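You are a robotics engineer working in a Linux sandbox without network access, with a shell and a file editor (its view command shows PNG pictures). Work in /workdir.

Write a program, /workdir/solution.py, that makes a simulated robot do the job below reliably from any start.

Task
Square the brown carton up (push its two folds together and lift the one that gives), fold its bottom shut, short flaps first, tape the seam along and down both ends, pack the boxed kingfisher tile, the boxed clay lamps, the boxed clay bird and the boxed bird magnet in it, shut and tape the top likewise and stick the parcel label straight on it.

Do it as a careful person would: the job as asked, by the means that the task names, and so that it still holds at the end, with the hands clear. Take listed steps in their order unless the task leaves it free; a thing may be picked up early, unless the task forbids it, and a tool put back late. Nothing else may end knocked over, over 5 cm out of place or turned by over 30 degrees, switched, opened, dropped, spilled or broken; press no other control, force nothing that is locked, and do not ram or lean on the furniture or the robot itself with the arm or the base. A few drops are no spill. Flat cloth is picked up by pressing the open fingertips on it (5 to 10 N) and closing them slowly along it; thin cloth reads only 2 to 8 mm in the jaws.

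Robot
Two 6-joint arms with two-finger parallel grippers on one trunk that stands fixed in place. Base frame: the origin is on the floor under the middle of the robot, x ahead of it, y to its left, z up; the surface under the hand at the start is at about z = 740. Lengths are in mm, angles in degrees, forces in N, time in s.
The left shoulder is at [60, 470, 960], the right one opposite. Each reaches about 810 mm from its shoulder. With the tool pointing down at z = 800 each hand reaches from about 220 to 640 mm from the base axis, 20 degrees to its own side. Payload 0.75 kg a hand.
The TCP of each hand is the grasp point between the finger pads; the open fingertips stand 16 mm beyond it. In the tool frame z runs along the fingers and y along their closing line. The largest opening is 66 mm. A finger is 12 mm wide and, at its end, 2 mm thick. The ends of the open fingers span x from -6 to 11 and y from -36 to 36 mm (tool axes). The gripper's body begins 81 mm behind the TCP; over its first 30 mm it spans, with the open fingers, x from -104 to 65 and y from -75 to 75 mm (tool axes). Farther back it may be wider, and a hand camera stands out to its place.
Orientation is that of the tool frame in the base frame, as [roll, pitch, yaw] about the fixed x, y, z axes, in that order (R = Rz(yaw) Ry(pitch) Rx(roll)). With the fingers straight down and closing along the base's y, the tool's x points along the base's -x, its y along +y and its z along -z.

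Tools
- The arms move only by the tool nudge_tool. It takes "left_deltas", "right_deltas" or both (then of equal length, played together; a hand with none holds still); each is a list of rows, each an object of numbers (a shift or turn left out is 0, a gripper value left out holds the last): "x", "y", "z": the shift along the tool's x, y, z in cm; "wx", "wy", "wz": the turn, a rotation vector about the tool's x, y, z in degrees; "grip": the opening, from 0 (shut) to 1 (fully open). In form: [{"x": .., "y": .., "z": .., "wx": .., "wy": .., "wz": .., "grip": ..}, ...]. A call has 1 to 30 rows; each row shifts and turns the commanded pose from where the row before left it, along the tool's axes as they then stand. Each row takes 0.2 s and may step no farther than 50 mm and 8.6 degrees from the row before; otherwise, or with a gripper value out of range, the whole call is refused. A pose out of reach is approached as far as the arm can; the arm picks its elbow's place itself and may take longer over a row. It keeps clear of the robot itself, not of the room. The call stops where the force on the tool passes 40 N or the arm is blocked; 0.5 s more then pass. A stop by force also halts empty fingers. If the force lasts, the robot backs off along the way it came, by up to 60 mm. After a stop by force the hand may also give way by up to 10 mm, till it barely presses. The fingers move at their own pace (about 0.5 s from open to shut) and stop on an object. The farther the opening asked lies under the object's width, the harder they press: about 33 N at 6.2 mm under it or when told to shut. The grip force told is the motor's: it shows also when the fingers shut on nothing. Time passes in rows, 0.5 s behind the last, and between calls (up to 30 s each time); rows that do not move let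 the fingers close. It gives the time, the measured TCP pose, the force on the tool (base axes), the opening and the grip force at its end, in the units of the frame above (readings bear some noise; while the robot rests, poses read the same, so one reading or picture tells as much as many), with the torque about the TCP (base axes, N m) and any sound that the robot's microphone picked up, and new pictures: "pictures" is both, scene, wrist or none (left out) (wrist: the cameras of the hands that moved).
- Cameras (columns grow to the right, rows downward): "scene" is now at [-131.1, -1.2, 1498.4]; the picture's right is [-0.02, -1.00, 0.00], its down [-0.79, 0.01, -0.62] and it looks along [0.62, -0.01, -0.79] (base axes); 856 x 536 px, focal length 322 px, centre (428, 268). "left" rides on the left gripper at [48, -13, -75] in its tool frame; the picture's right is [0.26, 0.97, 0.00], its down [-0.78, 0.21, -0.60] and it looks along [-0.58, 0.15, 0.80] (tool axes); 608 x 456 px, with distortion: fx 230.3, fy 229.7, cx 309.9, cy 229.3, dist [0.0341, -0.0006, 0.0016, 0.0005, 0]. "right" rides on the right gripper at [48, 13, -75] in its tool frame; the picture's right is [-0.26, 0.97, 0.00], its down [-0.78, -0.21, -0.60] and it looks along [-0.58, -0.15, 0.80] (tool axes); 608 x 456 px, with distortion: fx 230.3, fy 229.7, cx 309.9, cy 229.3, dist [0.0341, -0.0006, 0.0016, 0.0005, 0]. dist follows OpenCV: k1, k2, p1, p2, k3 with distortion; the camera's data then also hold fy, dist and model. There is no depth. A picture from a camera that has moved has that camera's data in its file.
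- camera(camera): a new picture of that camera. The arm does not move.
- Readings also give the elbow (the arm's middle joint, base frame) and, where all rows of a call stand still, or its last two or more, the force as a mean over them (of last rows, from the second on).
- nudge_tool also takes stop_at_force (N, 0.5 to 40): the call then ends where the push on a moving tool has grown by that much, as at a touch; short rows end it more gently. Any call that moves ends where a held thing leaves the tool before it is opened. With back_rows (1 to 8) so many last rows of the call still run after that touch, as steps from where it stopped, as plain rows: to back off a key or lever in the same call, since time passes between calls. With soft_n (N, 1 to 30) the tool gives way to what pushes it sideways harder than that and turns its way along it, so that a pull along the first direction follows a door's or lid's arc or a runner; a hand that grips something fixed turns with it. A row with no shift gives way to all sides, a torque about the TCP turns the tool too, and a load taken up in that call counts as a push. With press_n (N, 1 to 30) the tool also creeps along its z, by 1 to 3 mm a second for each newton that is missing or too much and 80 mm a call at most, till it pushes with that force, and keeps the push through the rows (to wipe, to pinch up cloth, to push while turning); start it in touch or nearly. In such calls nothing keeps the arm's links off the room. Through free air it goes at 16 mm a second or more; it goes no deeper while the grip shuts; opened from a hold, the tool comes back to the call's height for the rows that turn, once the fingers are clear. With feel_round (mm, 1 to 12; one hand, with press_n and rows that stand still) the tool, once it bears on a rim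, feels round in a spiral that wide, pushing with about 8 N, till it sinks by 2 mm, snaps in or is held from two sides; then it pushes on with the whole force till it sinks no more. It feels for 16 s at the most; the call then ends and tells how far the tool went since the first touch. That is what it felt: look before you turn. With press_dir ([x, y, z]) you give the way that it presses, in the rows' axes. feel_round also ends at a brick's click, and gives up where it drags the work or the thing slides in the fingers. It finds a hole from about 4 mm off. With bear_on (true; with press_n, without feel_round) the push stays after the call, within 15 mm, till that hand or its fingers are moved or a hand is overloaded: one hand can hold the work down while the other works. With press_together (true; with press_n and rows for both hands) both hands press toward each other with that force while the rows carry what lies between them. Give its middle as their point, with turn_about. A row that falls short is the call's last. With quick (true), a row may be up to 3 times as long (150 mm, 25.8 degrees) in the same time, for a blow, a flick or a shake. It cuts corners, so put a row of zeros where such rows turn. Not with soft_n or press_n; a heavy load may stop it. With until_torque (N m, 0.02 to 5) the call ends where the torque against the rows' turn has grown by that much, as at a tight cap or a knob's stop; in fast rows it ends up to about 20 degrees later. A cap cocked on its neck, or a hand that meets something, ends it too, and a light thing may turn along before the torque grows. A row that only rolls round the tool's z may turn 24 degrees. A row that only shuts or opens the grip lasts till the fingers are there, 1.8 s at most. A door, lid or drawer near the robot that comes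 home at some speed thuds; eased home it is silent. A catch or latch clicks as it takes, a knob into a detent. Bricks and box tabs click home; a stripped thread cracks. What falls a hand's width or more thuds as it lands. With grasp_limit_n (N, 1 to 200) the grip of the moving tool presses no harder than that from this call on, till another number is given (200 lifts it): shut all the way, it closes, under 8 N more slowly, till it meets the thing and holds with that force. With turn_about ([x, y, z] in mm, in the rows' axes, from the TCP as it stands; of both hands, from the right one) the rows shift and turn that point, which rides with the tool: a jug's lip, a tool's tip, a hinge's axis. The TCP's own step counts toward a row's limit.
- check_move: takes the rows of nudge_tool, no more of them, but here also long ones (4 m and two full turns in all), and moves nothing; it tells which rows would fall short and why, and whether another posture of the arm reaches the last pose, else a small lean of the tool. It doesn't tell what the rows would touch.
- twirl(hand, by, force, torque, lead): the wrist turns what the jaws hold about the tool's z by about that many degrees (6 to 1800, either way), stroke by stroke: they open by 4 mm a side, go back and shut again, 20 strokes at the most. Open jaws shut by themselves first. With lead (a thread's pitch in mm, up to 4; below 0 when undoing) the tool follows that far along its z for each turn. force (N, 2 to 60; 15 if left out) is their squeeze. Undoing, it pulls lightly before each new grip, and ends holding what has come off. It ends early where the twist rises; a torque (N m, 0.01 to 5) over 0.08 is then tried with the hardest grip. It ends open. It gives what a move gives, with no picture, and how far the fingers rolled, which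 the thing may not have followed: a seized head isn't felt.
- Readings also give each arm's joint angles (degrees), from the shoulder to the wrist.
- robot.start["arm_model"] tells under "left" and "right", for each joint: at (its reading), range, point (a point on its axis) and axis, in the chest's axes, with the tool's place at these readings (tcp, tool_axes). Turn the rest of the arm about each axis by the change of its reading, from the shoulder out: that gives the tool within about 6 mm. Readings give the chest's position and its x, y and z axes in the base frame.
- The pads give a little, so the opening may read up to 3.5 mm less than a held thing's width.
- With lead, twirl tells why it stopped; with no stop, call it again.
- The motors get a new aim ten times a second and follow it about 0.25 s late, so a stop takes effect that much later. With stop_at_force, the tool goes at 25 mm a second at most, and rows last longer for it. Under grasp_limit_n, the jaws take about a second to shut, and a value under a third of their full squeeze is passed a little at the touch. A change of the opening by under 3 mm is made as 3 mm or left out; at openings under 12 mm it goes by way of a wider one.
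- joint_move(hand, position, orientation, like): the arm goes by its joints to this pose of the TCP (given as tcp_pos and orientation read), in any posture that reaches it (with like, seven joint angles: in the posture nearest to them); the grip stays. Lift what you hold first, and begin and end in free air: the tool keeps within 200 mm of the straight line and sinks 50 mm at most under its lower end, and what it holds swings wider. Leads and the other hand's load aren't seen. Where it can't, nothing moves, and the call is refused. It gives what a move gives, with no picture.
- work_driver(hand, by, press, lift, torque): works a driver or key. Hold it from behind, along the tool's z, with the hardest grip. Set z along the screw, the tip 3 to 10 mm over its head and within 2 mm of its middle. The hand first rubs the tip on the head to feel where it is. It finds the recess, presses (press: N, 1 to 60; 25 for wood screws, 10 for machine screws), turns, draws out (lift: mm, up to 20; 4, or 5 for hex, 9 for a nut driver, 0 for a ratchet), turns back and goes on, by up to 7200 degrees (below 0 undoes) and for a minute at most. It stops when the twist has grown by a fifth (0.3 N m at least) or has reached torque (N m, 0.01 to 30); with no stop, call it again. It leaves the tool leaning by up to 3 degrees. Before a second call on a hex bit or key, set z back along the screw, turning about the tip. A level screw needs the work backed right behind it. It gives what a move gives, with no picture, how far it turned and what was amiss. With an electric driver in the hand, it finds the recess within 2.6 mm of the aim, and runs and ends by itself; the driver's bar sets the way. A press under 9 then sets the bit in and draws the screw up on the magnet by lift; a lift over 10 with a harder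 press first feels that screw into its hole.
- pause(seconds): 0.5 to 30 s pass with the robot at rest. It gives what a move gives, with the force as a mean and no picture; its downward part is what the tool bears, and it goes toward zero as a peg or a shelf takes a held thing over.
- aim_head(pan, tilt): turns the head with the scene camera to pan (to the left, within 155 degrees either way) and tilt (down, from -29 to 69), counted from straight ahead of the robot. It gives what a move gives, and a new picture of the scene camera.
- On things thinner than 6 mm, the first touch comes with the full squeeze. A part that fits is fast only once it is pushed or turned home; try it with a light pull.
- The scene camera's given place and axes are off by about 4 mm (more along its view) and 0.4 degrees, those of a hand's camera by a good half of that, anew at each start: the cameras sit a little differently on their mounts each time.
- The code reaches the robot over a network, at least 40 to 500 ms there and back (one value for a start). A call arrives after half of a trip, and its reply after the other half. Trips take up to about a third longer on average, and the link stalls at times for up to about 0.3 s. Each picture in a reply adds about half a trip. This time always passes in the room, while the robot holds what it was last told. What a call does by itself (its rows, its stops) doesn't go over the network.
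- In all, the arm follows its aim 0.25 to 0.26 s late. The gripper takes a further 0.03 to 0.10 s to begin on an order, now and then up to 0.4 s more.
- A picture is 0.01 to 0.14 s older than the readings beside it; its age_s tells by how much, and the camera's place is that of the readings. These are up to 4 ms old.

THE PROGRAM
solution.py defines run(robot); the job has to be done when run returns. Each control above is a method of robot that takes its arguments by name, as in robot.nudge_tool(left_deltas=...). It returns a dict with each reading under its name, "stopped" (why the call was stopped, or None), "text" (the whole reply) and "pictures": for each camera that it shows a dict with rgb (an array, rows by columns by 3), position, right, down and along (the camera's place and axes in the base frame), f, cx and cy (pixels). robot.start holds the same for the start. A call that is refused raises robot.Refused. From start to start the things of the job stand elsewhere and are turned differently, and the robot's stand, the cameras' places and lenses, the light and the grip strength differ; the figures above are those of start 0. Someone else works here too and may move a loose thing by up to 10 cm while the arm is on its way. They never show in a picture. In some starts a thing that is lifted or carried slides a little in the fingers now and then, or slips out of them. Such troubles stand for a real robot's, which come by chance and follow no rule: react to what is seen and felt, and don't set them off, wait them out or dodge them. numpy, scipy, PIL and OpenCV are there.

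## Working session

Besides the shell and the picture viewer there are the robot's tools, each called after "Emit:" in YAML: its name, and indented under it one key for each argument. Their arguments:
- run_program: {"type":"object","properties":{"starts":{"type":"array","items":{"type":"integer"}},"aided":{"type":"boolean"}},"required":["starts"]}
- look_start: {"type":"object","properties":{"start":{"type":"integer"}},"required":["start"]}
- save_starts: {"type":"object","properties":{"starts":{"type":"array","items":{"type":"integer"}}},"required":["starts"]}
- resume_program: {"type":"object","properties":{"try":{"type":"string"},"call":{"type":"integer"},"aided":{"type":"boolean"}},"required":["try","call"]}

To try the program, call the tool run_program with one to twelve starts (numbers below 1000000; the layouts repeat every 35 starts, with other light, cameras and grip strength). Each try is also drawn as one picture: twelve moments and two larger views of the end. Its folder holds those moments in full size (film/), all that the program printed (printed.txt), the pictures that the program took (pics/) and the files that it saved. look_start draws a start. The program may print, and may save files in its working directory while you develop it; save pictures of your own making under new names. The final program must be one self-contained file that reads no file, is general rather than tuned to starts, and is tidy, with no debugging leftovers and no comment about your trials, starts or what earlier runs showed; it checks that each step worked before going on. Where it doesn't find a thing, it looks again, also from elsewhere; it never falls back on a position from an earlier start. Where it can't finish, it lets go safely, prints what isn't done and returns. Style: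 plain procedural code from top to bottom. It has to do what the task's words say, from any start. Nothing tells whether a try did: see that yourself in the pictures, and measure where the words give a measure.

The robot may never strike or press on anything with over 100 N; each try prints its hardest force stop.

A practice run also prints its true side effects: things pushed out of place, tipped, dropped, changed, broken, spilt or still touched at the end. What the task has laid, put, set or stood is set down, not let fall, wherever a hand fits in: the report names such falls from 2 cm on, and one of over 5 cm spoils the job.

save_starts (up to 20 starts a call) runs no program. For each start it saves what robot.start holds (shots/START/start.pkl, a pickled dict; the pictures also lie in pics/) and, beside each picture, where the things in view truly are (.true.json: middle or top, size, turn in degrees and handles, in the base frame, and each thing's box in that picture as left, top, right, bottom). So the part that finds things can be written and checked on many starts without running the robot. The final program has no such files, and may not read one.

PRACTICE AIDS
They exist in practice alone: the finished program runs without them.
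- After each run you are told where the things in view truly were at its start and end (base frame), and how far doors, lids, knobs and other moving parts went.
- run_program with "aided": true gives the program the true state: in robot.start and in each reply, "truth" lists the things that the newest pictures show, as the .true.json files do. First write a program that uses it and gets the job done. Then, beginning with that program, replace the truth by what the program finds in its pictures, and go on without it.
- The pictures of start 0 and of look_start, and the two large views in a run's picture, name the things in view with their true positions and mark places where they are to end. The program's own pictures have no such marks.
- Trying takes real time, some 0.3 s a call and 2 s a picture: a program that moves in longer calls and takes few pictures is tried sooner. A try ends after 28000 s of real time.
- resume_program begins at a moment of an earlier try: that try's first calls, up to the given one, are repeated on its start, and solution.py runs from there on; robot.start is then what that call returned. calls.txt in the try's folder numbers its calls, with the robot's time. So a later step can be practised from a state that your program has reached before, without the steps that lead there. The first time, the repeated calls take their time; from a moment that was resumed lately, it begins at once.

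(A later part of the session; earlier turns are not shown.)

```bash
cd /workdir && sed -n 1,470p src/e_steps.py
```

```text
# ---------------------------------------------------------------- closing in

def close_in(hover, find, within=6):
    """Hover at a thing and look again from there, till it lies where it was last seen. Gives what hovering gave."""
    for _ in range(5):
        result, postures = hover(), [ARM[hand].q for hand in HANDS]
        if find() < within:
            return result if all(ARM[hand].q is q for hand, q in zip(HANDS, postures)) else hover()
    raise Failed("a thing would not keep still")


def begin_both(options, route, enough, own=None):
    """Choose a route about the carton for each hand, and go with shut fingers to where they begin."""
    def hover():
        chosen = {hand: roomiest(hand, options, lambda option: route(hand, option), enough, clear_of=loose_points()) for hand in HANDS}
        travel(*[chosen[hand][1] for hand in HANDS], grip={"left": 0, "right": 0})
        return chosen

    for hand in HANDS:
        ARM[hand].push_at = own(hand) if own else TIP
    routes = {hand: route(hand, option) for hand, (_, _, option) in close_in(hover, find_carton, 10).items()}
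    both(routes, 0, rest=0)
    return routes


# ---------------------------------------------------------------- squaring up

CORNER, EDGE = np.array([6, 0, 16.0]), np.array([0, -33, 16.0])  # of the shut left fingertips, of the open right one


def fold_stop(out, up, tilt=20, across=-35):
    """The left hand's pose with its shut fingertips beside the left fold."""
    c, e, n = sleeve()
    return at(c - e * (105 + out) + n * across + Z * up, tool(e * sin(tilt) - Z * cos(tilt), x=e), CORNER)


def fold_lifter(out, up, angle=2):
    """The right hand's pose with one fingertip at the right fold, which first rises from the elbow: the shoulder bears the push."""
    c, e, n = sleeve()
    point = c + e * (105 + out + 150 * cos(angle)) - n * 35 + Z * (up + 150 * (sin(angle) - sin(2)))
    tilt, sway = np.interp(angle, [10, 80], [18, 45]), np.interp(angle, [2, 10, 25], [-2, 3, 0])
    return at(point, turn(unit(cross(Z, point - SHOULDER["right"])) * sway) @ tool(-e * sin(tilt) - Z * cos(tilt), x=-n), EDGE)


def dragged(hand, angle, shift=0):
    """The flat carton as it lies when a hand has dragged its end round by an angle, and so far to the left."""
    c, e, _ = sleeve()
    return carton_state(c + (e - rot_z(-angle) @ e) * (75 - 108 * MIRROR[hand]) - e * shift, NOW.box.az - angle, "sleeve", 2)


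def drag_needed(hand, spare):
    """How far the flat carton has to turn and shift for the right hand to clear the gun and its board, or the left one the robot."""
    box, states = NOW.box, [dragged(hand, angle) for angle in range(25)]
    roll = np.array([NOW.gun.middle + rot_z(NOW.gun.az) @ [39 + 55 * cos(a), 7.5 + 55 * sin(a), 28] for a in range(0, 360, 10)])
    for angle, NOW.box in enumerate(states):
        if NOW.box.az < -106 or spare < (fold_stop(0, 0)[0][0] - 392 if hand == "left" else hand_clearance(fold_lifter(7, 0), 66, roll)):
            break
    (c, e, n), NOW.box = sleeve(), box
    return angle, max(0, 13 + spare - off_board(c + e * 255 - n * 35)) * (hand == "right")


def drag_flat(hand):
    """Turn and shift the flat carton by dragging one end along under the fingertips."""
    drag, (c, e, n), side = drag_needed(hand, 10), sleeve(), MIRROR[hand]
    ARM[hand].push_at = TIP
    log("drag", "%s%d,%.0f" % (hand[0], *drag))  # DEV

    def on_carton(up, angle=0, shift=0):
        along = rot_z(-angle) @ e * side
        point = c + e * (75 - 108 * side - shift) + along * 258 - n * 35 + Z * (up + 10 + side)
        return at(point, leaning(along, 18, 45 + 45 * side))

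    travel(**{hand: roomiest(hand, (130, 100), lambda high: [on_carton(high), on_carton(0)], 5)[1]}, grip={hand: 0})
    go(**{hand: on_carton(65)})
    if find_flat() < 10:
        go(**{hand: on_carton(13)})
        go(**{hand: on_carton(0)}, speed=30, push={hand: -Z * 7})
        go(**{hand: on_carton(0, *drag)}, speed=35, push={hand: unit(on_carton(0, *drag)[0] - on_carton(0)[0]) * 4 - Z * 7}, rest=3)
        go(**{hand: on_carton(20, *drag)}, push={hand: 0 * Z}, speed=60, rest=0)
        go(**{hand: on_carton(110, *drag)})
        NOW.box = dragged(hand, *drag)
        find_flat()


def hover_at_folds():
    """Bring the hands over the folds. Gives the left one's tilt and place along its fold, chosen clear of the goods."""
    for hand in HANDS * 2:
        if any(drag_needed(hand, 3)):
            drag_flat(hand)
    things, options = loose_points(), [(tilt, across) for across in (-35, -10, 15, 40) for tilt in (20, 11)]
    choice = max(options, key=lambda option: min(hand_clearance(fold_stop(6, 4, *option), 0, things), 5))
    high, low = (fold_stop(8, 150, *choice), fold_lifter(8, 150)), (fold_stop(-10, 60, *choice), fold_lifter(6, 75))
    travel(*[roomiest(hand, [0], lambda _: [a, b])[1] for hand, a, b in zip(HANDS, high, low)], grip={"left": 0, "right": 66})
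    go(*low)
    return choice


def open_carton():
    """Push the two folds together, lift the right one till the walls stand, and pin the carton down by that fold."""
    def stop(out, up=0, angle=0):
        return fold_stop(out, floor + up, np.interp(angle, [45, 70], [tilt, 28]), across)

    def span():
        return np.linalg.norm((where("right", EDGE) - where("left", CORNER)) @ np.column_stack([e, Z]))

    def raise_wall(angle, push, **options):
        go(stop(0.5, 0, angle), fold_lifter(0.5, asked, angle), speed=np.interp(angle, [2, 25], [20, 50]),
           push={"left": e * push - min(push, 5) * Z, "right": -(e * cos(angle) + Z * sin(angle)) * push}, **options)

    tilt, across = close_in(hover_at_folds, find_flat)
    ARM["left"].push_at, ARM["right"].push_at = CORNER, EDGE
    (_, e, _), floor = sleeve(), 12 * sin(tilt)

    # Feel for the table with both hands.
    go([stop(-10, 17), stop(6, 15)], fold_lifter(7, 18), speed=80, rest=0)
    go(stop(6, -6), fold_lifter(6, -5), speed=25, rest=3)
    felt, table = where("left", CORNER)[2] - TABLE, where("right", EDGE)[2] - TABLE - 0.8
    log("table %.1f %.1f" % (felt - floor, table), tilt, across, force("left")[2], force("right")[2])  # DEV
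    if max(felt - floor, table) > 6.5:
        raise Failed("the fingertips did not get down beside the folds")
    NOW.edge_height = asked = NOW.edge_height or table + FOLD_EDGE
    floor = felt
    go(stop(6), fold_lifter(8, asked + 4), speed=30, rest=0)
    go(left=stop(-2), speed=20, push={"left": -2 * Z})
    NOW.box.middle = NOW.box.middle + e * max(0, (where("left", CORNER) - NOW.box.middle) @ e + 107)

    # The right fingertip has to meet the fold's edge: lower it lifts the whole carton, higher it slips over.
    for _ in range(7):
        go(stop(1), fold_lifter(6, asked + 4), push={"left": -2 * Z, "right": 0 * Z}, speed=30, rest=1)
        for push in (3, 8):
            raise_wall(2, push)
            height, slipped = where("right", EDGE)[2] - TABLE, span() < 356
            if slipped:
                NOW.edge_height = min(max(height - 4, table + 5), NOW.edge_height)
            wrong = 3 if slipped else height - NOW.edge_height
            if not -2.5 < wrong < 2:
                break
        log("edge off %.1f s%.1f" % (wrong, span()))  # DEV
        if -1.8 < wrong < 1:
            break
        asked -= 0.7 * np.clip(wrong, -3, 3)
    for push in (16, 19, 22, 24, 26):
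        if span() < 353:
            NOW.edge_height -= 1
            raise Failed("a fingertip slipped over its fold")
        raise_wall(2, push)
        if (force("right") - force("left")) @ e > 54 or force("right") @ e > 31:
            break

    flat = span()
    for angle, share in ((5, 1), (8, 0.9), (11, 0.8), (16, 0.7), (25, 0.55)):
        raise_wall(angle, push * share)
    log("span %.1f -> %.1f push %d" % (flat, span(), push))  # DEV
    if not 2.2 < flat - span() < 16:
        for angle in (16, 8, 2):
            raise_wall(angle, 6)
        NOW.edge_height += 1.3 if flat - span() < 8 else -0.7
        raise Failed("the fold did not give")
    for angle, push in ((35, 8), (50, 5), (65, 4), (77, 5), (85, 11)):
        raise_wall(angle, push)
    go(stop(14, 14, 90), fold_lifter(0.5, asked, 89), push={"left": 0 * Z, "right": -e * 1.5 - Z * 11}, speed=30)
    go(left=[stop(30, 46, 90), stop(60, 156, 90)], speed=100)
    NOW.box.shear = 90


def flap_grip():
    """Where the left bottom flap of the lying carton is pinched."""
    c, e, n = sleeve()
    return c - e * 105 + 75 * (e * cos(NOW.box.shear) + Z * sin(NOW.box.shear)) - n * 100.5 + Z * 3.5


def find_pinched(point):
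    """Find the lying carton whose flap is pinched at a point, which holds its walls square."""
    _, e, n = sleeve()
    NOW.box.middle, NOW.box.shear = np.r_[(point + e * 105 + n * 100.5)[:2], TABLE], 90
    find_sleeve()


def pin_sleeve(point):
    """Press the right fingertip down on the upper right edge of the carton that is pinched at a point."""
    ARM["right"].push_at = EDGE
    find_pinched(point)
    poses = [fold_lifter(-4, FOLD_EDGE + up, NOW.box.shear) for up in (100, 55, 0)]
    travel(right=roomiest("right", [0], lambda _: poses)[1], grip={"right": 66})
    go(right=poses[1])
    go(right=poses[2], speed=35, push={"right": -Z * 11})


def stand_carton(pinned):
    """Pinch the left bottom flap, overbend the creases while the right hand pins the carton, and stand it bottom up."""
    ARM["left"].push_at = np.zeros(3)
    goal = np.r_[work_place(), 963.5]

    def pinching(e, pitch):
        n = cross(Z, e)
        return tool(n * cos(pitch) - Z * sin(pitch), x=-Z * cos(pitch) - n * sin(pitch))

    def flip(hand, pitch, point):
        """From the pinch up and round to the work place; the right jaws let their flap turn."""
        e, middle, poses = sleeve()[1], point + sleeve()[1] * LONG, []
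        for share in np.linspace(0, 1, 10):
            side = rot_z(wrap(-90 - NOW.box.az) * share) @ e
            place = middle + (goal - middle) * share + Z * (40 - 25 * share + 45 * sin(180 * share))
            turned = min(share / 0.88, 1) * min(90, 127 - pitch) if hand == "left" else np.interp(share, [0, 0.88, 1], [0, 24, 38])
            poses.append((place + side * LONG * MIRROR[hand], pinching(side, pitch + turned)))
        return poses

    def route(hand, pitch, point):
        e = sleeve()[1]
        place, rotation = point + e * LONG * (1 + MIRROR[hand]), pinching(e, pitch)
        back = place - sleeve()[2] * 54
        return [(back + e * 30 * MIRROR[hand] + Z * 90, rotation), (back + Z * 52, rotation), (place, rotation)] + flip(hand, pitch, point)

    find_sleeve()
    left, first, pitch = roomiest("left", (35, 40, 45, 30), lambda pitch: route("left", pitch, flap_grip()), 12)
    travel(left=first, grip={"left": 66})
    for tries_left in (2, 1, 0):
        close_in(lambda: go(left=route("left", pitch, flap_grip())[1], grip={"left": 66}), find_sleeve, 12)
        point, e = flap_grip(), sleeve()[1]
        go(left=route("left", pitch, point)[2], speed=60)
        settle("left", own=np.zeros(3), within=2)
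        jaws(20, left=0)
        if 0.3 < opening("left") < 9:
            break
        jaws(left=66)
        if not tries_left:
            raise Failed("the left hand missed the flap")
    if not pinned:
        pin_sleeve(point)
    arc = [(point + 210 * (Z * sin(a) + e * (1 - cos(a))), pinching(e, pitch)) for a in np.linspace(0, 48, 7)]
    go(arc[1:], aim("right"), speed=100, push={"right": -4 * Z})
    call("pause", seconds=8)
    go(arc[-2::-1], shifted("right", Z * 30 + e * 25), speed=100, push={"right": 0 * Z})
    point = point + e * max(8, (point + e * 2 * LONG)[1] - 80)
    go(left=(point, pinching(e, pitch)), speed=60)
    ARM["right"].push_at = np.zeros(3)
    find_pinched(point)
    right, first, _ = roomiest("right", (35, 42, 50, 58), lambda pitch: route("right", pitch, point), 12)
    travel(right=first, grip={"right": 66})
    go(right=right[1])
    go(right=right[2], speed=60)
    jaws(5, right=0)
    go(flip("left", pitch, point), right[3:], speed=120, spin=30)
    go(*[[shifted(hand, -Z * 12), shifted(hand, X * 16 - Z * 14)] for hand in HANDS], speed=40)
    jaws(left=30, right=30)
    go(*[(aim(hand)[0] + Z * 58 - X * 20, turn(-Y * 10) @ aim(hand)[1]) for hand in HANDS])
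    NOW.box = carton_state(work_place() + [40, 0], -88, "bottom up", 86)
    find_stood()


# ---------------------------------------------------------------- the flaps

def lead_in(angle, up=42):
    """Places (out, up) from a flap's hinge for a fingertip that gets under the splayed flap and raises it."""
    if angle > -8:
        return [(25, up)]
    return [(FLAP * sin(-angle) + 22, FLAP * cos(angle) - 16)] + [(FLAP * sin(-a) + 7, FLAP * cos(a) - 16) for a in np.linspace(angle, -10, 3)]


def fold_short_flaps(farthest, seconds):
    """Fold both short flaps deep into the carton and hold them, so that they stay down."""
    def route(hand, sway):
        (top, e, m), lead = lid(), lead_in(min(NOW.box.flaps[:2]))
        out = e * MIRROR[hand]

        def pose(x, z, angle=0):
            rotation = turn(e * (sway + np.interp(angle, [90, 150], [0, 9 - sway]))) @ leaning(out, np.interp(angle, [95, 150], [25, 1]), 90 * MIRROR[hand])
            return at(top + out * (LONG + x) + Z * (z - 5.75) + m * 8, rotation)

        arc = np.r_[np.linspace(0, farthest, 11), np.linspace(farthest, 60, 6)[1:]]
        return ([pose(lead[0][0], 110)] + [pose(*place) for place in lead]
                + [pose(4 * cos(a) - 42 * sin(a), 42 * cos(a) + 2 * sin(a), a) for a in arc] + [pose(-10, 110)])

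    routes = begin_both((0, 8, -8), route, 10)
    both(routes, 1, speed=120)
    both(routes, 2, -6, speed=70)
    call("pause", seconds=seconds)
    both(routes, -6, 99, speed=90)
    NOW.box.flaps[:2], NOW.box.shear = 86, np.clip(NOW.box.shear, 87.5, 92.5)
    find_flaps(0, 1)


def fold_long_flaps(seconds):
    """Fold both long flaps over the short ones and hold them; they spring back about half way.

    The hands push against each other. If one flap is already down, its hand first pins the carton by it.
    """
    def route(hand, option):
        (top, e, m), lead = lid(), lead_in(min(NOW.box.flaps[2:]), 67)
        side, out = e * MIRROR[hand], -m * MIRROR[hand]
        arc = [(a, np.interp(a, [0, 16, 60], [67, 66, 48])) for a in np.r_[np.linspace(0, 94, 7), 70, 50, 30]]
        places = [(lead[0][0], 105)] + lead + [(5 * cos(a) - r * sin(a), r * cos(a) + 5 * sin(a)) for a, r in arc] + [(0, 105)]
        return [at(top - e * 20 - side * 3 + out * (WIDE + x) + Z * (z - 1.75), leaning(rot_z(option[0]) @ side, option[1])) for x, z in places]

    routes = begin_both([(0, 43), (10, 43), (-10, 43), (0, 50), (20, 45), (-20, 45)], route, 15)
    both(routes, 1, speed=120)
    if max(NOW.box.flaps[2:]) > 30:
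        for hand in HANDS[::1 if NOW.box.flaps[2] > NOW.box.flaps[3] else -1]:
            go(**{hand: routes[hand][2:-4]}, speed=60)
            go(**{hand: routes[hand][-5]}, push={hand: -Z * 8})
    else:
        both(routes, 2, -4, speed=60)
    call("pause", seconds=seconds)
    both(routes, -4, push={hand: 0 * Z for hand in HANDS}, speed=60, rest=0)
    both(routes, -3, 99, speed=80)
    NOW.box.flaps[2:], NOW.box.shear = 48, 90
    find_flaps(2, 3)


def within_reach(step, *arguments):
    """Do a step where the carton stands or, if the hands can't, at the work place."""
    try:
        step(*arguments)
    except OutOfReach:
        shift_carton(work_place(), -90, 0.5)
        step(*arguments)


def fold_flaps():
    """Short flaps first, again if they rise too far for the long ones to pass; then the long ones."""
    for farthest, seconds in ((152, 12), (156, 20), (160, 28)):
        if min(NOW.box.flaps[:2]) < 82 and max(NOW.box.flaps[2:]) < 25:
            within_reach(fold_short_flaps, farthest, seconds)
    if min(NOW.box.flaps[:2]) < 75:
        raise Failed("the short flaps would not stay folded")
    for seconds in (10, 20, 28):
        if min(NOW.box.flaps[2:]) < 40:
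            within_reach(fold_long_flaps, seconds)
    if min(NOW.box.flaps[2:]) < 35:
        raise Failed("the long flaps would not stay folded")


def splay_flaps():
    """Bend the four top flaps outward, out of the gripper's way."""
    def route(hand, sway):
        (top, e, m), poses = lid(), []
        side = e * MIRROR[hand]
        out, half, farthest = (side, LONG, 80) if short else (-m * MIRROR[hand], WIDE, 105)
        for a in np.r_[-18, np.linspace(0, farthest, 7)]:
            tilt = np.interp(a, [0, farthest], [5, 15] if short else [28, 15])
            rotation = leaning(rot_z(sway) @ side, tilt, 90 * MIRROR[hand] * short - sway)
            poses.append(at(top - e * 30 * (not short) + out * (half + 55 * sin(a) - 5 * cos(a)) + Z * (55 * cos(a) + 3 * sin(a) - 1.75 - 4 * short), rotation))
        return [(poses[0][0] + Z * 55, poses[0][1])] + poses + [(poses[-1][0] + Z * 105 + side * 20, poses[-1][1])]

    for short, pair in ((True, [0, 1]), (False, [2, 3])) * 2:
        if max(NOW.box.flaps[pair]) > -25:
            routes = begin_both((0, 20, -20, 40, -40), route, 10)
            both(routes, 1, speed=100)
            both(routes, 2, -1, speed=70)
            call("pause", seconds=2)
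            both(routes, -1, speed=90)
            NOW.box.flaps[pair] = -35 if short else -42
            find_flaps(*pair)


# ---------------------------------------------------------------- moving the carton

def clasping(hand, point, e, sway, tilt, out):
    """The pose that lays the back of the shut fingers against a wall that lies so far out from a point in the carton."""
    side = e * MIRROR[hand]
    return at(point + side * out, turn(e * sway) @ leaning(side, tilt, 90 * MIRROR[hand]), finger_back(hand))


def finger_back(hand):
    return TIP + Y * 2 * MIRROR[hand]


def squeeze(az, newtons):
    return {hand: rot_z(az) @ X * -MIRROR[hand] * newtons for hand in HANDS}


def carry_clasped(stations, options, landed, newtons, half=LONG):
    """Clasp two walls and carry the carton through what stations() lists: (point, azimuth from wall to wall, roll about that line).

    Then the carton is as `landed` says. If it follows a fingertip that has dug into the card, that one is prised out.
    """
    def pose(hand, option, station, out=0, up=0):
        return clasping(hand, station[0] + Z * up, rot_z(station[1]) @ X, option[0] + station[2], option[1], half + out)

    def route(hand, option):
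        way = stations()
        places = [(way[0], 45, 60), (way[0], 14)] + [(station,) for station in way] + [(way[-1], 20), (way[-1], 45, 60)]
        return [pose(hand, option, *place) for place in places]

    def prising(hand):
        ways = [[routes[hand][-3]] + [pose(hand, (sway, 12), last, out) for out in (5, 22)] for sway in range(-45, 46, 15)]
        ways.sort(key=lambda way: np.linalg.norm(way[0][1] - way[1][1]))
        return next((way for way in ways if room(hand, way)[0] > 6), routes[hand][-3:])

    routes, push = begin_both(options, route, 18, finger_back), 3
    first, *_, last = stations()
    both(routes, 1)
    for _ in range(3):
        both(routes, 2, speed=25, push=squeeze(first[1], push))
        push = np.clip(newtons + 1.15 * (miss("left") - miss("right")) @ rot_z(first[1]) @ X, -8, 18)
    both(routes, 3, -2, speed=70, spin=22, push=squeeze(last[1], push), rest=3)
    both(routes, -2, speed=60, push=squeeze(0, 0))
    vars(NOW.box).update(landed)
    find_carton(movable=())
    log("clasp push %.1f drift %.1f" % (push, (NOW.box.middle - last[0]) @ rot_z(last[1]) @ X))  # DEV
    if abs((NOW.box.middle - last[0]) @ rot_z(last[1]) @ X) > 10:
        ways = {hand: prising(hand) for hand in HANDS}
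        both(ways, 0, speed=40, push=squeeze(last[1], push - 1.5))
        both(ways, 1, speed=40)
        both(ways, 2, speed=40, push=squeeze(0, 0))
        vars(NOW.box).update(landed)
    both(routes, -1)


def shove_carton(place):
    """Bring the carton nearer to a place with one hand: by the inside of a wall if it is open, else from behind."""
    (top, e, m), faces, things, is_open = lid(), dotted(carton_faces(NOW.box), 10), loose_points(), max(NOW.box.flaps) < 20
    way, half = max(((e, LONG), (-e, LONG), (m, WIDE), (-m, WIDE)), key=lambda side: side[0][:2] @ (place - top[:2]))
    gap, start = way[:2] @ (place - top[:2]), top + way * (half - 32 if is_open else -half - 32)
    best = (3, None, None, None)
    for depth, az, tilt, roll in itertools.product((28, 10, -8) if is_open else (32,), range(0, 360, 30), (10, 25, 40), (0, 90, -90)):
        poses = [at(start + way * ahead + Z * (up - depth), leaning(rot_z(az) @ X, tilt, roll))
                 for ahead, up in ((0, 130), (0, 65), (0, 0), (gap + 22, 0), (gap, 0), (gap, 130))]
        for hand in HANDS:
            if best[0] < 15 and ARM[hand].holds is None and min(hand_clearance(pose, 0, faces) for pose in poses[:3]) > 6:
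                best = max(best, (*room(hand, poses, things), hand, poses), key=lambda plan: plan[0])
    _, first, hand, poses = best
    if hand is None:
        raise OutOfReach("the carton is out of reach")
    ARM[hand].push_at = TIP
    travel(**{h: first if h == hand else lookout(h, top) for h in HANDS}, grip={hand: 0})
    go(**{hand: poses[1:]}, speed=60)
    NOW.box.middle = NOW.box.middle + way * gap


def carry_level(place, az, tilts, half=LONG):
    """Carry the standing carton to a place and a heading by its end walls, or by its long ones."""
    box, quarter = NOW.box, 90 * (half == WIDE)

    def stations():
        start, goal, lift = lid()[0] - Z * 42, np.r_[place, lid()[0][2] - 42], 20 * (box.stance == "bottom up")
        return [(start + (goal - start) * share + Z * up, box.az + (az - box.az) * share + quarter, 0)
                for share, up in [(0, 0)] + [(share, lift) for share in np.linspace(0, 1, 5)] + [(1, 0)]]

    options = [(sway, tilt) for tilt in tilts for sway in (0, 15, -15, 30, -30, 45, -45)]
    carry_clasped(stations, options, {"middle": np.r_[place, TABLE], "az": az}, 6.5, half)


def shift_carton(place, az, slack=1):
    """Bring the standing carton to a place and a heading, unless it is about there. Splayed flaps leave no room to clasp it."""
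    box = NOW.box
    splayed = min(box.flaps[:2]) < -20
    for _ in range(5):
        gap = np.linalg.norm(box.middle[:2] - place)
        if gap < 25 and splayed or gap < 20 * slack and abs(box.az - az) < 7 * slack:
            return
        try:
            carry_level(place, az, () if splayed else (21, 27, 35) if min(box.flaps[:2]) > 60 else (42, 48, 37))
            slack *= 1.5
        except OutOfReach:
            shove_carton(place if splayed else work_place())
        find_carton([hand for hand in HANDS if ARM[hand].holds is None])
    raise Failed("the carton could not be moved")


def turn_round():
    """Turn the shut carton till its other end is to the right."""
    place = np.array([tape_place()[0][0], work_place()[1]])
    shift_carton(place, -135)
    carry_level(place, -225, (21, 27, 35), WIDE)
    NOW.box.az += 180
    find_carton()
```

```bash
cd /workdir && cat src/c_scene.py src/f_run.py
```

```text
# ---------------------------------------------------------------- the things

LONG, WIDE, FLAP = 106.75, 76.75, 76.0  # from the carton's middle to its walls' middle planes; a flap's length
STANCES = {"sleeve": (True, 78.5, 0), "bottom up": (False, 126.5, 0),  # lying, height of the middle, angle of the far flaps
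           "on its side": (True, 78.5, 90), "upright": (False, 52.25, 90)}
GUN_GRIP, GUN_ROLLER = np.array([-38, -17, -9.0]), np.array([141.5, -50.5, 0])  # gun axes: x to its head, z up as it lies
GUN_HUB, GUN_BUTT = np.array([39, 7.5, 0]), np.array([-153, -17, 0.0])
GUN_WEIGHT, GUN_WEIGHT_AT = 3.8, np.array([15, -7, 0.0])
SHOULDER_LOAD = {-1: 11.05, 1: 11.6}  # N m that it still lifts: against the tape's pull at the first end, freely at the last
BOARD, BOARD_BESIDE_LABEL = TABLE + 12, 201  # its top; from the middle of the label on the feeder to its left edge
FOLD_EDGE = 8.6  # height of the flat carton's right fold over the table
GOODS = {"kingfisher tile": SimpleNamespace(size=(85, 54, 26), colour="teal", place=(-60, 0)),  # place: along and across the carton
         "clay lamps": SimpleNamespace(size=(96, 50, 30), colour="red", place=(62, 0)),
         "clay bird": SimpleNamespace(size=(62, 42, 36), colour="yellow", place=(0, -35)),
         "bird magnet": SimpleNamespace(size=(58, 46, 22), colour="white", place=(0, 35))}


def carton_state(place, az, stance, shear=90.0):
    """The carton over a place. Its long side e heads to az; flaps: right, left, far, near, 90 when shut."""
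    return SimpleNamespace(middle=np.r_[place[:2], TABLE], az=az, stance=stance, shear=shear, flaps=np.zeros(4), taped=False)


def sleeve():
    """Of the lying carton: the middle of the wall on the table, the way to its right and the way from the robot."""
    e = rot_z(NOW.box.az) @ X
    return NOW.box.middle, e, cross(Z, e)


def lid():
    """Of the standing carton: the middle of its shut top, the way along the seam and the way across."""
    middle, e, m = sleeve()
    return middle + Z * (STANCES[NOW.box.stance][1] + 52.25), e, m


def carton_faces(box):
    """The corners of the four walls, the four near flaps and the four far flaps."""
    lying, height, far = STANCES[box.stance]
    side = 2 * WIDE * np.array([cos(box.shear), sin(box.shear), 0])
    a = -X * LONG - (Y * WIDE if lying else side / 2)
    b = a + 2 * X * LONG
    walls, flaps = [], [[], []]
    for k, (p, q) in enumerate(((b, b + side), (a + side, a), (b + side, a + side), (a, b))):
        along, hinge = unit(q - p), 46.5 if k < 2 else 50.5
        walls.append([p - Z * hinge, q - Z * hinge, q + Z * hinge, p + Z * hinge])
        for found, end, angle in zip(flaps, (Z, -Z), (box.flaps[k], far)):
            base, reach = [p + along * 3 + end * hinge, q - along * 3 + end * hinge], FLAP * (end * cos(angle) + cross(Z, along) * sin(angle))
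            found.append(base + [base[1] + reach, base[0] + reach])
    return np.array(walls + flaps[0] + flaps[1]) @ (rot_z(box.az) @ turn(X * 90 * lying)).T + box.middle + Z * height


def good_state(name, place, az, way=0):
    """A good resting at a place on its bottom, top, side or end, with its sizes as it lies."""
    length, width, height = GOODS[name].size
    size = np.array([(length, width, height), (length, width, height), (length, height, width), (width, height, length)][way], float)
    return SimpleNamespace(middle=place + Z * size[2] / 2, az=az, way=way, size=size, colour=GOODS[name].colour)


def good_faces(good):
    """The corners of a good's top and of its four sides."""
    ring = np.array([[1, 1], [-1, 1], [-1, -1], [1, -1], [1, 1]])
    faces = [[[*p, 1] for p in ring[:4]]] + [[[*p, -1], [*q, -1], [*q, 1], [*p, 1]] for p, q in zip(ring, ring[1:])]
    return np.array(faces) * good.size / 2 @ rot_z(good.az).T + good.middle


def oblong(x0, x1, y0, y1, z):
    return np.array([[x0, y0, z], [x1, y0, z], [x1, y1, z], [x0, y1, z]], float)


def disc(x, y, z, radius):
    return np.array([[x + radius * cos(a), y + radius * sin(a), z] for a in range(0, 360, 18)])


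def dotted(faces, step=7):
    """Points all over four-cornered faces."""
    points = []
    for a, b, _, d in faces:
        u, v = [np.linspace(0, 1, 2 + int(np.linalg.norm(corner - a) / step)) for corner in (b, d)]
        points.append((a + u[:, None, None] * (b - a) + v[:, None] * (d - a)).reshape(-1, 3))
    return np.vstack(points)


def feeder_points():
    return NOW.label.middle + dotted([oblong(-25, 86, -59, 59, 0), oblong(-57, -25, -38, 38, 0)], 12) @ rot_z(NOW.label.az).T


def loose_points(but=None):
    """Points all over the gun, the feeder and the goods on the table."""
    gun = np.vstack([disc(39, 7.5, 28, radius) for radius in (20, 40, 55)] + [disc(143.5, -52.5, 25, 14), dotted([oblong(-151, -22, -27, -7, 15)])])
    return np.vstack([feeder_points()] + [NOW.gun.middle + gun @ rot_z(NOW.gun.az).T] * (ARM["right"].holds != "gun")
                     + [dotted(good_faces(good)) for name, good in NOW.goods.items() if name != but])


def before_card(point):
    """How far a point stays in front of the instruction card, which leans back from behind the carton's first place."""
    return (NOW.origin[0] + 205 - point[0]) * cos(30) + (point[2] - TABLE) * sin(30)


def off_board(point):
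    """How far a point lies to the left of the board that carries the gun and the feeder."""
    return (point - NOW.board[0]) @ NOW.board[1][:, 1]


def obstacles():
    """Blocks to keep clear of: the low things on the table, the instruction card, the carton."""
    axes = rot_z(NOW.box.az)
    corners = carton_faces(NOW.box).reshape(-1, 3) @ axes
    low, high = corners.min(0), corners.max(0) + Z * 30 * (ARM["left"].holds is not None)
    return [(np.array([0, 0, TABLE]), np.eye(3), np.array([2000, 2000, 95])),
            (np.r_[NOW.origin + [400, -75], TABLE], np.eye(3), np.array([200, 320, 270])),
            (axes @ (low + high) / 2, axes, (high - low) / 2)]


def work_place():
    """A free place between the boards, where the flat carton lay, that both hands reach well."""
    x, y = NOW.origin
    return np.array([max(x - 115, 355), np.clip(20, y - 150, y + 8)])


def roll_place():
    """Where the low hands pass between the things on either side."""
    return np.array([max(NOW.origin[0] - 92, 360), NOW.origin[1] - 8])


def pack_place():
    """As far from the goods as the left hand reaches."""
    return np.array([work_place()[0], np.clip(0, NOW.origin[1] - 150, NOW.origin[1] - 5)])


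def tape_place():
    """The place near the right shoulder, and the heading side on to it, at which the carton clears the board and the hand the feeder."""
    x, y = NOW.origin
    place = np.array([max(np.interp(y, [140, 205], [386, 340]), x - 125), min(-25, y - 15)])
    while True:
        az, middle = azimuth(place - SHOULDER["right"][:2]) - 92.5, np.r_[place, TABLE]
        e, m, _ = rot_z(az).T
        lowest = at(middle + e * 120 + Z * 60, turn(m * 50) @ tool(m, x=-Z), (GUN_ROLLER - GUN_GRIP) * [1, -1, -1])
        if off_board(middle + e * LONG - m * WIDE) > 9 and hand_clearance(lowest, 22, feeder_points()) > 12:
            return place, az
        place[1] += 1


# ---------------------------------------------------------------- the job

def square_up():
    if NOW.box.stance == "sleeve":
        pinned = NOW.box.shear < 10
        if pinned:
            open_carton()
        stand_carton(pinned)


def turn_over():
    if NOW.box.stance == "bottom up":
        roll_carton("on its side")
    if NOW.box.stance == "on its side":
        roll_carton("upright")
    if NOW.box.stance != "upright":
        raise Failed("the carton did not turn over")


def open_top():
    if min(NOW.box.flaps[:2]) > -20:
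        shift_carton(pack_place(), -90, 0.6)
    within_reach(splay_flaps)


def label_parcel():
    if ARM["right"].holds is None:
        take_label()
    stick_label()


def check_label():
    if not label_is_straight():
        NOW.flaws.append("stick the label on straight")


def recover():
    """After a mishap: see what the hands still hold, draw them clear, put the gun back, and find the things again."""
    left, right, tips = ARM["left"], ARM["right"], {hand: where(hand, TIP) for hand in HANDS}
    good = left.holds if left.holds and not holds_good(left.holds) else None
    gun = right.holds == "gun" and opening("right") < 15
    for hand, lost in zip(HANDS, (good, gun)):
        if lost:
            ARM[hand].holds, ARM[hand].load = None, 0.0
        if ARM[hand].holds is None and opening(hand) > 1:
            jaws(**{hand: opening(hand) + 20})
    rise(*HANDS)
    if right.holds == "gun":
        return_gun()
    if good:
        find_fallen(good, tips["left"])
    if gun:
        find_fallen_gun(tips["right"])
    if hasattr(NOW, "goods"):
        find_carton_anew([hand for hand in HANDS if ARM[hand].holds is None])


def attempt(step, *arguments):
    """Do a step. If it goes wrong, recover and take it up from what is seen then."""
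    for tries_left in (3, 2, 1, 0):
        try:
            return step(*arguments)
        except Failed as reason:
            log("MISHAP", reason);trouble()  # DEV
            if not tries_left:
                raise
            recover()


def let_go():
    """Lay what the hands hold back where it was taken."""
    for hand in HANDS:
        try:
            rise(hand)
            if ARM[hand].holds == "gun":
                return_gun()
            elif ARM[hand].holds:
                over, there = ARM[hand].taken
                travel(**{hand: over})
                go(**{hand: there}, speed=50)
                jaws(**{hand: opening(hand) + 10})
                rise(hand)
        except Failed as reason:
            print("The", hand, "hand could not be cleared:", reason)


JOB = ([("find the things", lambda: find_all(survey())), ("square the carton up", square_up), ("fold the bottom shut", fold_flaps),
        ("tape the bottom", lambda: tape_seam(roll_place())), ("turn the carton over", turn_over), ("open the top", open_top)]
       + [("pack the boxed " + name, pack, name) for name in GOODS]
       + [("fold the top shut", fold_flaps), ("tape the top", lambda: tape_seam(work_place())), ("stick the label on", label_parcel),
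          ("look the label over", check_label)])


def run(robot):
    wake(robot)
    NOW.flaws, undone = [], [name for name, *_ in JOB]
    try:
        for name, *step in JOB:
            attempt(*step)
            undone.remove(name)
    except Failed as reason:
        print("Stopped:", reason)
        let_go()
    if NOW.flaws + undone:
        print("Not done:", ", ".join(NOW.flaws + undone))
```

```bash
cd /workdir && sed -n 470,920p src/e_steps.py
```

```text
def roll_carton(stance):
    """Roll the carton a quarter turn away from the robot: most of it in the air, the rest over its edge."""
    box, first = NOW.box, stance == "on its side"
    before, after = (118.75, 78.5) if first else (78.5, 60.0)  # the hands' height over the table
    goal = np.r_[roll_place()[0] if first else work_place()[0], roll_place()[1], TABLE]

    def stations():
        start = box.middle - lid()[2] * 7.75 * (not first)
        way = [(start + Z * before, box.az, 35), (start + Z * (before + 15), box.az, 35)]
        for roll, gap in ((18, 8), (35, 8), (52, 8), (70, 1), (80, 0), (90, -4)):
            share, landed = min(roll / 52, 1), max(roll, 70)
            place = start + (goal - X * (before - before * sin(landed) + after * cos(landed)) - start) * share
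            way.append((place + Z * (before * cos(roll) + after * sin(roll) + gap), box.az + (-90 - box.az) * share, 35 - min(roll, 75)))
        return way

    options = [(sway, tilt) for tilt in ((28, 35, 42, 48) if first else (42, 48, 36, 54)) for sway in (0, -8, 8, -15, 15)]
    carry_clasped(stations, options, vars(carton_state(goal[:2] + [7.75 * first, 0], -90, stance)), 10)
    find_carton()


# ---------------------------------------------------------------- the tape gun

def grip_gun(axes, middle):
    """Note how the gun lies in the right hand."""
    NOW.held = SimpleNamespace(axes=axes, middle=middle)
    ARM["right"].load_at, ARM["right"].push_at = middle + axes @ GUN_WEIGHT_AT, middle + axes @ GUN_ROLLER


def gun_pitch():
    """The angle by which the gun's head has sunk from the tool's x toward its z."""
    return azimuth(NOW.held.axes[[0, 2], 0])


def pivot_gun_to(pitch):
    """Note that the gun has turned between the pads."""
    change = rot_y(gun_pitch() - pitch)
    grip_gun(change @ NOW.held.axes, change @ NOW.held.middle)


def gun_at(point, axes, own):
    return at(point, axes @ NOW.held.axes.T, NOW.held.middle + NOW.held.axes @ own)


def gun_over_board(up):
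    return gun_at(NOW.gun.middle + Z * up - X * min(up, 50) * 0.2, rot_z(NOW.gun.az), np.zeros(3))


def gun_way_round():
    """Poses that lead the gun from over its place to where it hangs beside the carton."""
    level = rot_y(-49) @ np.diag([1, -1, -1.0])
    return [(np.array(place, float), rot_z(az) @ rot_y(dip) @ level.T)
            for place, az, dip in ((np.r_[NOW.gun.middle[:2] - [38, 17], 1000], -10, 40), ([400, -250, 1060], -80, 50), ([440, -230, 1090], -148, 75))]


def hanging(rise):
    """The right arm's joint angles with the gun hanging and the fingers rising by an angle."""
    return posture("right", (np.array([490, -220, 1110.0]), tool(rot_z(30) @ X * cos(rise) + Z * sin(rise), x=-Z)))


def take_gun():
    """Take the gun by its handle, and let it swing in a light grip till it stands square to the fingers."""
    arm, axes = ARM["right"], rot_y(-47) @ np.diag([1, -1, -1.0])
    grip_gun(axes, -axes @ GUN_GRIP)
    arm.push_at = np.zeros(3)

    def hover():
        high = [q for q in inverse("right", gun_over_board(120)) if q[4] > 0]
        if not high:
            raise Failed("the gun is out of reach")
        if np.linalg.norm(aim("right")[0] - gun_over_board(55)[0]) > 25:
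            travel(right=high[0], grip={"right": 42})
        go(right=gun_over_board(55))

    close_in(hover, find_gun)
    go(right=[gun_over_board(35), gun_over_board(0)], speed=45)
    settle("right", own=np.zeros(3), within=1.5)
    jaws(right=0)
    if not 17 < opening("right") < 28:
        raise Failed("the right hand missed the gun")
    arm.holds, arm.load, NOW.gun_place = "gun", GUN_WEIGHT, NOW.gun_place or pose_of(NOW.gun)
    go(right=shifted("right", Z * 70), speed=50)
    pivot_gun_to(49)
    go(right=[shifted("right", Z * 70)] + gun_way_round())
    rise = 12
    swing(right=hanging(rise))
    for _ in range(4):
        jaws(8, right=0)
        call("pause", seconds=2)
        jaws(right=0)
        pivot_gun_to(22 - rise if rise == 12 else 3)
        find_held_gun()
        if gun_pitch() < 6:
            break
        rise = min(rise + gun_pitch() - 2, 45)
        swing(right=hanging(rise))


def return_gun():
    """Let the gun swing back to how it was taken, and lay it where it lay."""
    note(NOW.gun, NOW.gun_place)
    if gun_pitch() < 40:
        swing(right=hanging(0))
        jaws(8, right=0)
        swing(right=hanging(-30))
        go(right=forward("right", hanging(-72)), spin=25)
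        jaws(right=0)
        pivot_gun_to(49)
        go(right=gun_way_round()[::-1], rest=0)
    go(right=gun_over_board(120))
    find_held_gun()
    go(right=gun_over_board(25))
    ARM["right"].load = 1.5
    go(right=gun_over_board(-1), speed=40)
    jaws(right=42)
    ARM["right"].holds, ARM["right"].load, NOW.gun_place = None, 0.0, None
    go(right=[gun_over_board(55), gun_over_board(135)])


def hold_flaps():
    """Press both long flaps down with the open left fingers, toward the near end of the seam."""
    def route(tilt):
        top, e, _ = lid()
        return [at(top - e * 55 + Z * up, leaning(-e, tilt)) for up in (90, 55, 25, 0)]

    def hover():
        _, first, tilt = roomiest("left", (35, 45, 28), route, 10)
        travel(left=first, grip={"left": 66})
        return tilt

    ARM["left"].push_at = TIP
    poses = route(close_in(hover, find_carton, 10))
    go(left=poses[:2])
    go(left=poses[2], speed=40)
    go(left=poses[3], speed=30, push={"left": -Z * 15})
    NOW.box.flaps[:] = 90


def rolling(along, up, lean):
    """The right hand's pose with the roller at a place along the seam and over the top, and the handle leaning ahead."""
    top, e, m = lid()
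    return gun_at(top - e * along + Z * up - m, turn(m * -lean) @ np.column_stack([-Z, e, -m]), GUN_ROLLER)


def roll(*places, push=(0, 0), **options):
    """Lead the roller through places with a push (ahead, up). The left hand bears against it."""
    e = lid()[1]
    go(aim("left"), [rolling(*place) for place in places], push={"left": e * push[0] * 0.4 - Z * 16, "right": -e * push[0] + Z * push[1]}, **options)


def roll_on_wall(side, places, pushes=(9, 10, 10, 10)):
    """Press the roller on an end wall and lead it through places (up, lean). Tells how far the gun pried the jaws, by which it sinks."""
    def lessened(up, lean):
        """A lean at which the arm can still lift the gun, and hand and gun clear what stands round them."""
        p, rotation = pose = rolling(along, up, lean)
        hub, butt = p + (NOW.held.middle + np.array([GUN_HUB, GUN_BUTT]) @ NOW.held.axes.T) @ rotation.T
        spare, q = room("right", [pose], loose_points())
        cramped = min(hub[2] - BOARD - 61, before_card(butt) - 22, spare - 13) < 0
        heavy = q is None or sum(torques("right", q, 0 * Z))[1] > SHOULDER_LOAD[side]
        return lessened(up, lean - side * 2) if abs(lean) > 50 and cramped or abs(lean) > 46 and heavy else (up, lean)

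    along, snug = side * (LONG + 13.75), opening("right")
    places = [lessened(*place) for place in places]
    log("leans", *["%.0f" % lean for _, lean in places])  # DEV
    roll((along + side * 10, *places[0]), speed=100)
    settle("right", own=ARM["right"].push_at)
    roll((along, *places[0]), push=(-side * 6, 0), speed=30, rest=3)
    for push, (up, lean) in zip(pushes, places + places[-1:]):
        roll((along, up + 10 * np.clip(opening("right") - snug, 0, 2.5), lean), push=(-side * push, -side * 1.5), speed=25)
    pried = opening("right") - snug
    roll((along + side * 3, *places[-1]), speed=25)
    return pried


def lay_tape():
    """Roll the tape up one end, along the seam and down the other end, and cut it."""
    wall, roller = LONG + 13.75, ARM["right"].push_at
    roll((-wall - 50, 60, -15), (-wall - 40, 10, -40), speed=100)
    watch_taping()
    rolled, dabs = ([(-44, -66), (-26, -68), (-8, -70)],), [([(up, -70)], ()) for up in (-24, -5)]
    for stroke in [rolled] + dabs:  # where the tape's pull pries the jaws too far, the drawn tape is dabbed on
        pried = roll_on_wall(-1, *stroke)
        roll((-wall - 3, -4, -30), speed=60, rest=0)
        roll((-wall - 2, 22, -30), speed=35)
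        watch_taping()
        if stroke is rolled and pried < 2:
            break
    for along in (-92, -72, -52):
        roll((along - 15, 28, -25), (along, 26, -5), speed=60)
        roll((along, 12, -3), push=(0, -7), speed=40)
        if np.linalg.norm(miss("right", roller)) < 11:
            break
    roll((-10, 12, -3), push=(0, -7), speed=40)
    if np.linalg.norm(miss("right", roller)) > 20:
        raise Failed("the roller did not run along the seam")

    top, e, m = lid()
    aside = leaning(rot_z(35) @ m, 40, -90)
    go(left=shifted("left", Z * 30), push={"left": 0 * Z}, speed=60)
    ARM["left"].push_at = own = finger_back("left")
    go(left=[at(top + m * 85 - e * 50 + Z * 40, aside, own), at(top + m * 55 + Z * 12, aside, own)], grip={"left": 0})
    go(left=at(top + m * 55, aside, own), push={"left": -Z * 16}, speed=40)
    watch_taping()

    roll((97, 12, -3), push=(0, -7), speed=40)
    roll((97, 20, -3), speed=40)
    roll((wall + 4, 18, 30), speed=60)
    watch_taping()
    high = max(45, PLATFORM[1] + 93 - top[2])
    roll_on_wall(1, [(up, min(78, 10.6 + np.degrees(np.arccos((high - up) / 182.6)))) for up in (-8, -26, -44)])
    roll(*[(wall + 1 + max(0, 24.5 * cos(lean) - 10.5 * sin(lean) - 12), -48, lean) for lean in (45, 36, 28, 20)], speed=25, spin=20)
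    NOW.box.taped = True
    roll((wall + 40, -40, 30), (wall + 50, 50, 10), (0, 70, 0), speed=90)
    go(left=shifted("left", Z * 30), push={"left": 0 * Z}, speed=60)
    go(left=shifted("left", Z * 40 + m * 50 + Y * 60))


def tape_seam(place):
    """Tape the folded flaps, put the gun back, turn the carton square at a place, and look the tape over.

    The roller presses best on the end where it begins, so if the other end has stayed bare the carton is turned round.
    """
    box = NOW.box
    for passes_left in (2, 1, 0):
        if not box.taped:
            shift_carton(*tape_place(), 0.4)
            hold_flaps()
            take_gun()
            lay_tape()
            return_gun()
            find_carton()
        shift_carton(place, -90)
        last_end, seam, first_end = taped_parts()
        if last_end and seam and first_end:
            return
        if seam and not passes_left:
            NOW.flaws.append("tape both ends of a seam")
            return
        box.taped = False
        if first_end and not last_end:
            turn_round()
    raise Failed("the tape does not cover the seam")


# ---------------------------------------------------------------- the goods

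def plan_setting(name, grip):
    """How to set a good into the carton with a grip (fingertips and tool axes, in the good's axes); None if out of reach."""
    size, (along, across), (top, e, m) = NOW.goods[name].size, GOODS[name].place, lid()
    walls, floor, options = dotted(carton_faces(NOW.box)), np.r_[(top + e * along + m * across)[:2], TABLE + (7 if along else 3.5)], []
    for flip, roll, pitch in itertools.product((90, -90), (0, 7, 13), (0, 8, -8, 16, -16)):
        axes = turn(m * -roll * np.sign(along)) @ turn(e * pitch) @ rot_z(NOW.box.az + flip)
        rest = at(floor + Z * (2 + np.abs(axes[2]) @ size / 2) + axes @ grip[0], axes @ grip[1])
        options.append((min(hand_clearance(rest, size[1] + 7, walls), 6) - (roll + abs(pitch)) / 8, rest, flip))
    inward = -unit(e * along + m * across)
    for _, rest, flip in sorted(options, key=lambda item: -item[0])[:12]:
        poses = [(rest[0] + Z * up + inward * off, rest[1]) for up, off in ((170, 28), (55, 12), (0, 0))]
        spare, first = room("left", poses)
        if spare > 6:
            return SimpleNamespace(poses=poses, first=first, middle=floor + Z * size[2] / 2, az=NOW.box.az + flip)
    return None


def toward_left_shoulder(point):
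    return (SHOULDER["left"] - point) * [1, 1, 0]


def taking(good, grip):
    """The poses over a good and at it."""
    point, way = good.middle + rot_z(good.az) @ grip[0], toward_left_shoulder(good.middle)
    back = unit(way) * np.interp(np.linalg.norm(way), [520, 580], [0, 30])
    return [at(point + over, rot_z(good.az) @ grip[1]) for over in (Z * 140 + back, Z * 50, 0)]


def draw_nearer(good):
    """Drag a good that lies too far off toward the left shoulder, under the fingertips."""
    way, ARM["left"].push_at = unit(toward_left_shoulder(good.middle)), TIP
    poses = [at(good.middle + way * back + Z * (good.size[2] / 2 + up), leaning(way, 45, 90)) for back, up in ((25, 120), (0, 20), (0, 0), (70, 0), (70, 120))]
    travel(left=roomiest("left", [0], lambda _: poses)[1], grip={"left": 0})
    go(left=poses[1])
    go(left=poses[2], speed=30, push={"left": -Z * 5})
    go(left=poses[3], speed=40, push={"left": way * 2 - Z * 5})
    go(left=poses[4], push={"left": 0 * Z})
    good.middle = good.middle + way * 70


def plan_taking(name):
    """The grip for a good, the opening to take it with and the joint angles to begin at; None if it is out of reach."""
    good, (_, width, height), options = NOW.goods[name], NOW.goods[name].size, []
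    others, carton = loose_points(name), dotted(carton_faces(NOW.box), 10)
    for flip, tilt, shift, depth, spare in itertools.product((0, 180), (0, 14, -14, 28, -28), (0, 10, -10), (min(height - 9, 20), 12), (20, 10)):
        grip = np.array([shift, 0, height / 2 - depth]), rot_z(flip) @ rot_y(tilt) @ np.diag([-1, 1, -1.0])
        pose, wide = taking(good, grip)[2], min(66, width + spare)
        if margin(posture("left", pose)) > 6:
            clear = min([hand_clearance(pose, wide, others), 4] + [hand_clearance((pose[0] + Z * up, pose[1]), wide, carton) - 4 for up in (0, 40, 80)])
            merit = clear * 2 - abs(tilt) / 4 - abs(shift) / 6 + depth / 3 + (wide - width) / 3
            options.append((merit, grip, wide, clear))
    for _, grip, wide, clear in sorted(options, key=lambda item: -item[0]):
        spare, first = room("left", taking(good, grip))
        if spare > 5 and plan_setting(name, grip):
            log("take", name, "clear %.0f" % clear)  # DEV
            return grip, wide, first
    return None


def take_good(name):
    """Lift a good, and note the grip on it."""
    def hover():
        plan = plan_taking(name)
        while plan is None and np.linalg.norm(toward_left_shoulder(good.middle)) > 560:
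            draw_nearer(good)
            plan = plan_taking(name)
        if plan is None:
            raise OutOfReach("the " + name + " is out of reach")
        (grip, wide, first), ARM["left"].push_at = plan, np.zeros(3)
        travel(first, lookout("right", lid()[0]), grip={"left": wide, "right": 66})
        go(left=taking(good, grip)[1])
        ARM["left"].taken = first, taking(good, grip)[2]
        return grip

    good = NOW.goods[name]
    good.grip = close_in(hover, lambda: find_good(name))
    poses = taking(good, good.grip)
    go(left=(poses[2][0] + Z * (good.size[2] / 2 - good.grip[0][2] + 8), poses[2][1]), speed=80)
    settle("left")
    go(left=poses[2], speed=30)
    if miss("left")[2] > 5:
        raise Failed("a finger landed on the " + name)
    settle("left")
    jaws(12, left=0)
    if not holds_good(name):
        raise Failed("the left hand missed the " + name)
    ARM["left"].holds = name
    go(left=poses[1::-1], speed=110)


def set_good(name):
    """See how a good lies in the fingers, and set it down in the carton."""
    def hover():
        plan = plan_setting(name, good.grip)
        if plan is None:
            raise OutOfReach("the " + name + " cannot be set into the carton")
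        travel(plan.first, lookout("right", lid()[0]))
        return plan

    good = NOW.goods[name]
    close_in(hover, lambda: max(find_carton(movable=["right"]), find_held_good(name)), 12)
    plan = hover()
    go(left=plan.poses[1], speed=100)
    settle("left")
    go(left=plan.poses[2], speed=40)
    jaws(left=good.size[1] + 7)
    ARM["left"].holds, good.middle, good.az = None, plan.middle, plan.az
    go(left=plan.poses[1::-1], speed=100)
    find_packed(name)


def pack(name):
    """Bring a good into the carton from wherever it is."""
    if ARM["left"].holds is None and not in_carton(NOW.goods[name].middle):
        within_reach(take_good, name)
    if ARM["left"].holds:
        within_reach(set_good, name)
    if not in_carton(NOW.goods[name].middle):
        raise Failed("the " + name + " is not in the carton")
    NOW.packed[name] = NOW.goods.pop(name)


# ---------------------------------------------------------------- the label

def take_label():
    """Pinch the end that the feeder holds out and draw the label off."""
    def pose(option, back, up):
        along = rot_z(NOW.label.az) @ X
        return at(NOW.label.middle - along * (38 + back) + Z * up, tool(along * cos(option[0]) - Z * sin(option[0]), y=option[1] * Z))

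    def route(option):
        return [pose(option, *place) for place in ((45, 35), (45, 0), (0, 0), (95, 32))]

    def hover():
        poses, first, NOW.pinch = roomiest("right", [(pitch, side) for pitch in (30, 38, 45, 52, 60, 24) for side in (-1, 1)], route, 14)
        travel(right=first, grip={"right": 8 + 38 * sin(NOW.pinch[0])})
        go(right=poses[1])
        ARM["right"].taken = first, poses[2]

    ARM["right"].push_at = TIP
    close_in(hover, find_label)
    poses = route(NOW.pinch)
    go(right=poses[1])
    settle("right")
    go(right=poses[2], speed=40)
    settle("right")
    jaws(20, right=0)
    ARM["right"].holds = "label"
    go(right=poses[3], speed=45)
    swing(right=np.clip(nearest("right", pose(NOW.pinch, 100, 170), ARM["right"].q), JOINT_LOW + 5, JOINT_HIGH - 5))


def stick_label():
    """Lay the label lengthwise on the near half of the top, far end first, and press it on."""
    def place():
        top, e, m = lid()
        return top - m * 32, e

    def laying(pitch, twist=0, aside=0):
        middle, e = place()
        e = rot_z(twist) @ e
        middle, rotation = middle - cross(Z, e) * aside, tool(-e * cos(pitch) - Z * sin(pitch), y=NOW.pinch[1] * Z)
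        arc = [(pitch + 12, 45)] + [(a, 0) for a in np.linspace(pitch + 12, 0, 4)]
        poses = [at(middle - e * (57 - 99 * cos(a)) + Z * (max(99 * sin(a) + 3, 3 + 14 * sin(pitch)) + up), rotation) for a, up in arc]
        return poses + [at(middle + e * back + Z * up, rotation) for back, up in ((52, 6), (85, 6), (130, 60))]

    def dab(along, up):
        middle, e = place()
        return at(middle - e * along + Z * up, leaning(-e, 30))

    def press(along):
        go(left=[dab(along, 14)], push={"left": 0 * Z}, speed=80, rest=0)
        go(left=dab(along, 0), push={"left": -Z * 7}, speed=30, rest=4)

    def release():
        go(left=shifted("left", Z * 14), push={"left": 0 * Z}, speed=60, rest=0)

    def hover():
        _, first, pitch = roomiest("right", (30, 38, 45), laying, 10)
        travel(room("left", [dab(110, 90), dab(43, 0)])[1], first, grip={"left": 46})
        return pitch

    ARM["left"].push_at = TIP
    pitch = close_in(hover, lambda: find_carton(movable=["left"]), 10)
    poses = laying(pitch, *find_held_label())
    go(right=poses[0])
    settle("right")
    go(right=poses[1:5], speed=45)
    press(43)
    release()
    press(12)
    jaws(right=8)
    ARM["right"].holds = None
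    go(right=poses[5:7], speed=30)
    go(right=poses[7])
    for along in (-16, -44):
        release()
        press(along)
    release()
    go(left=dab(110, 90))
```

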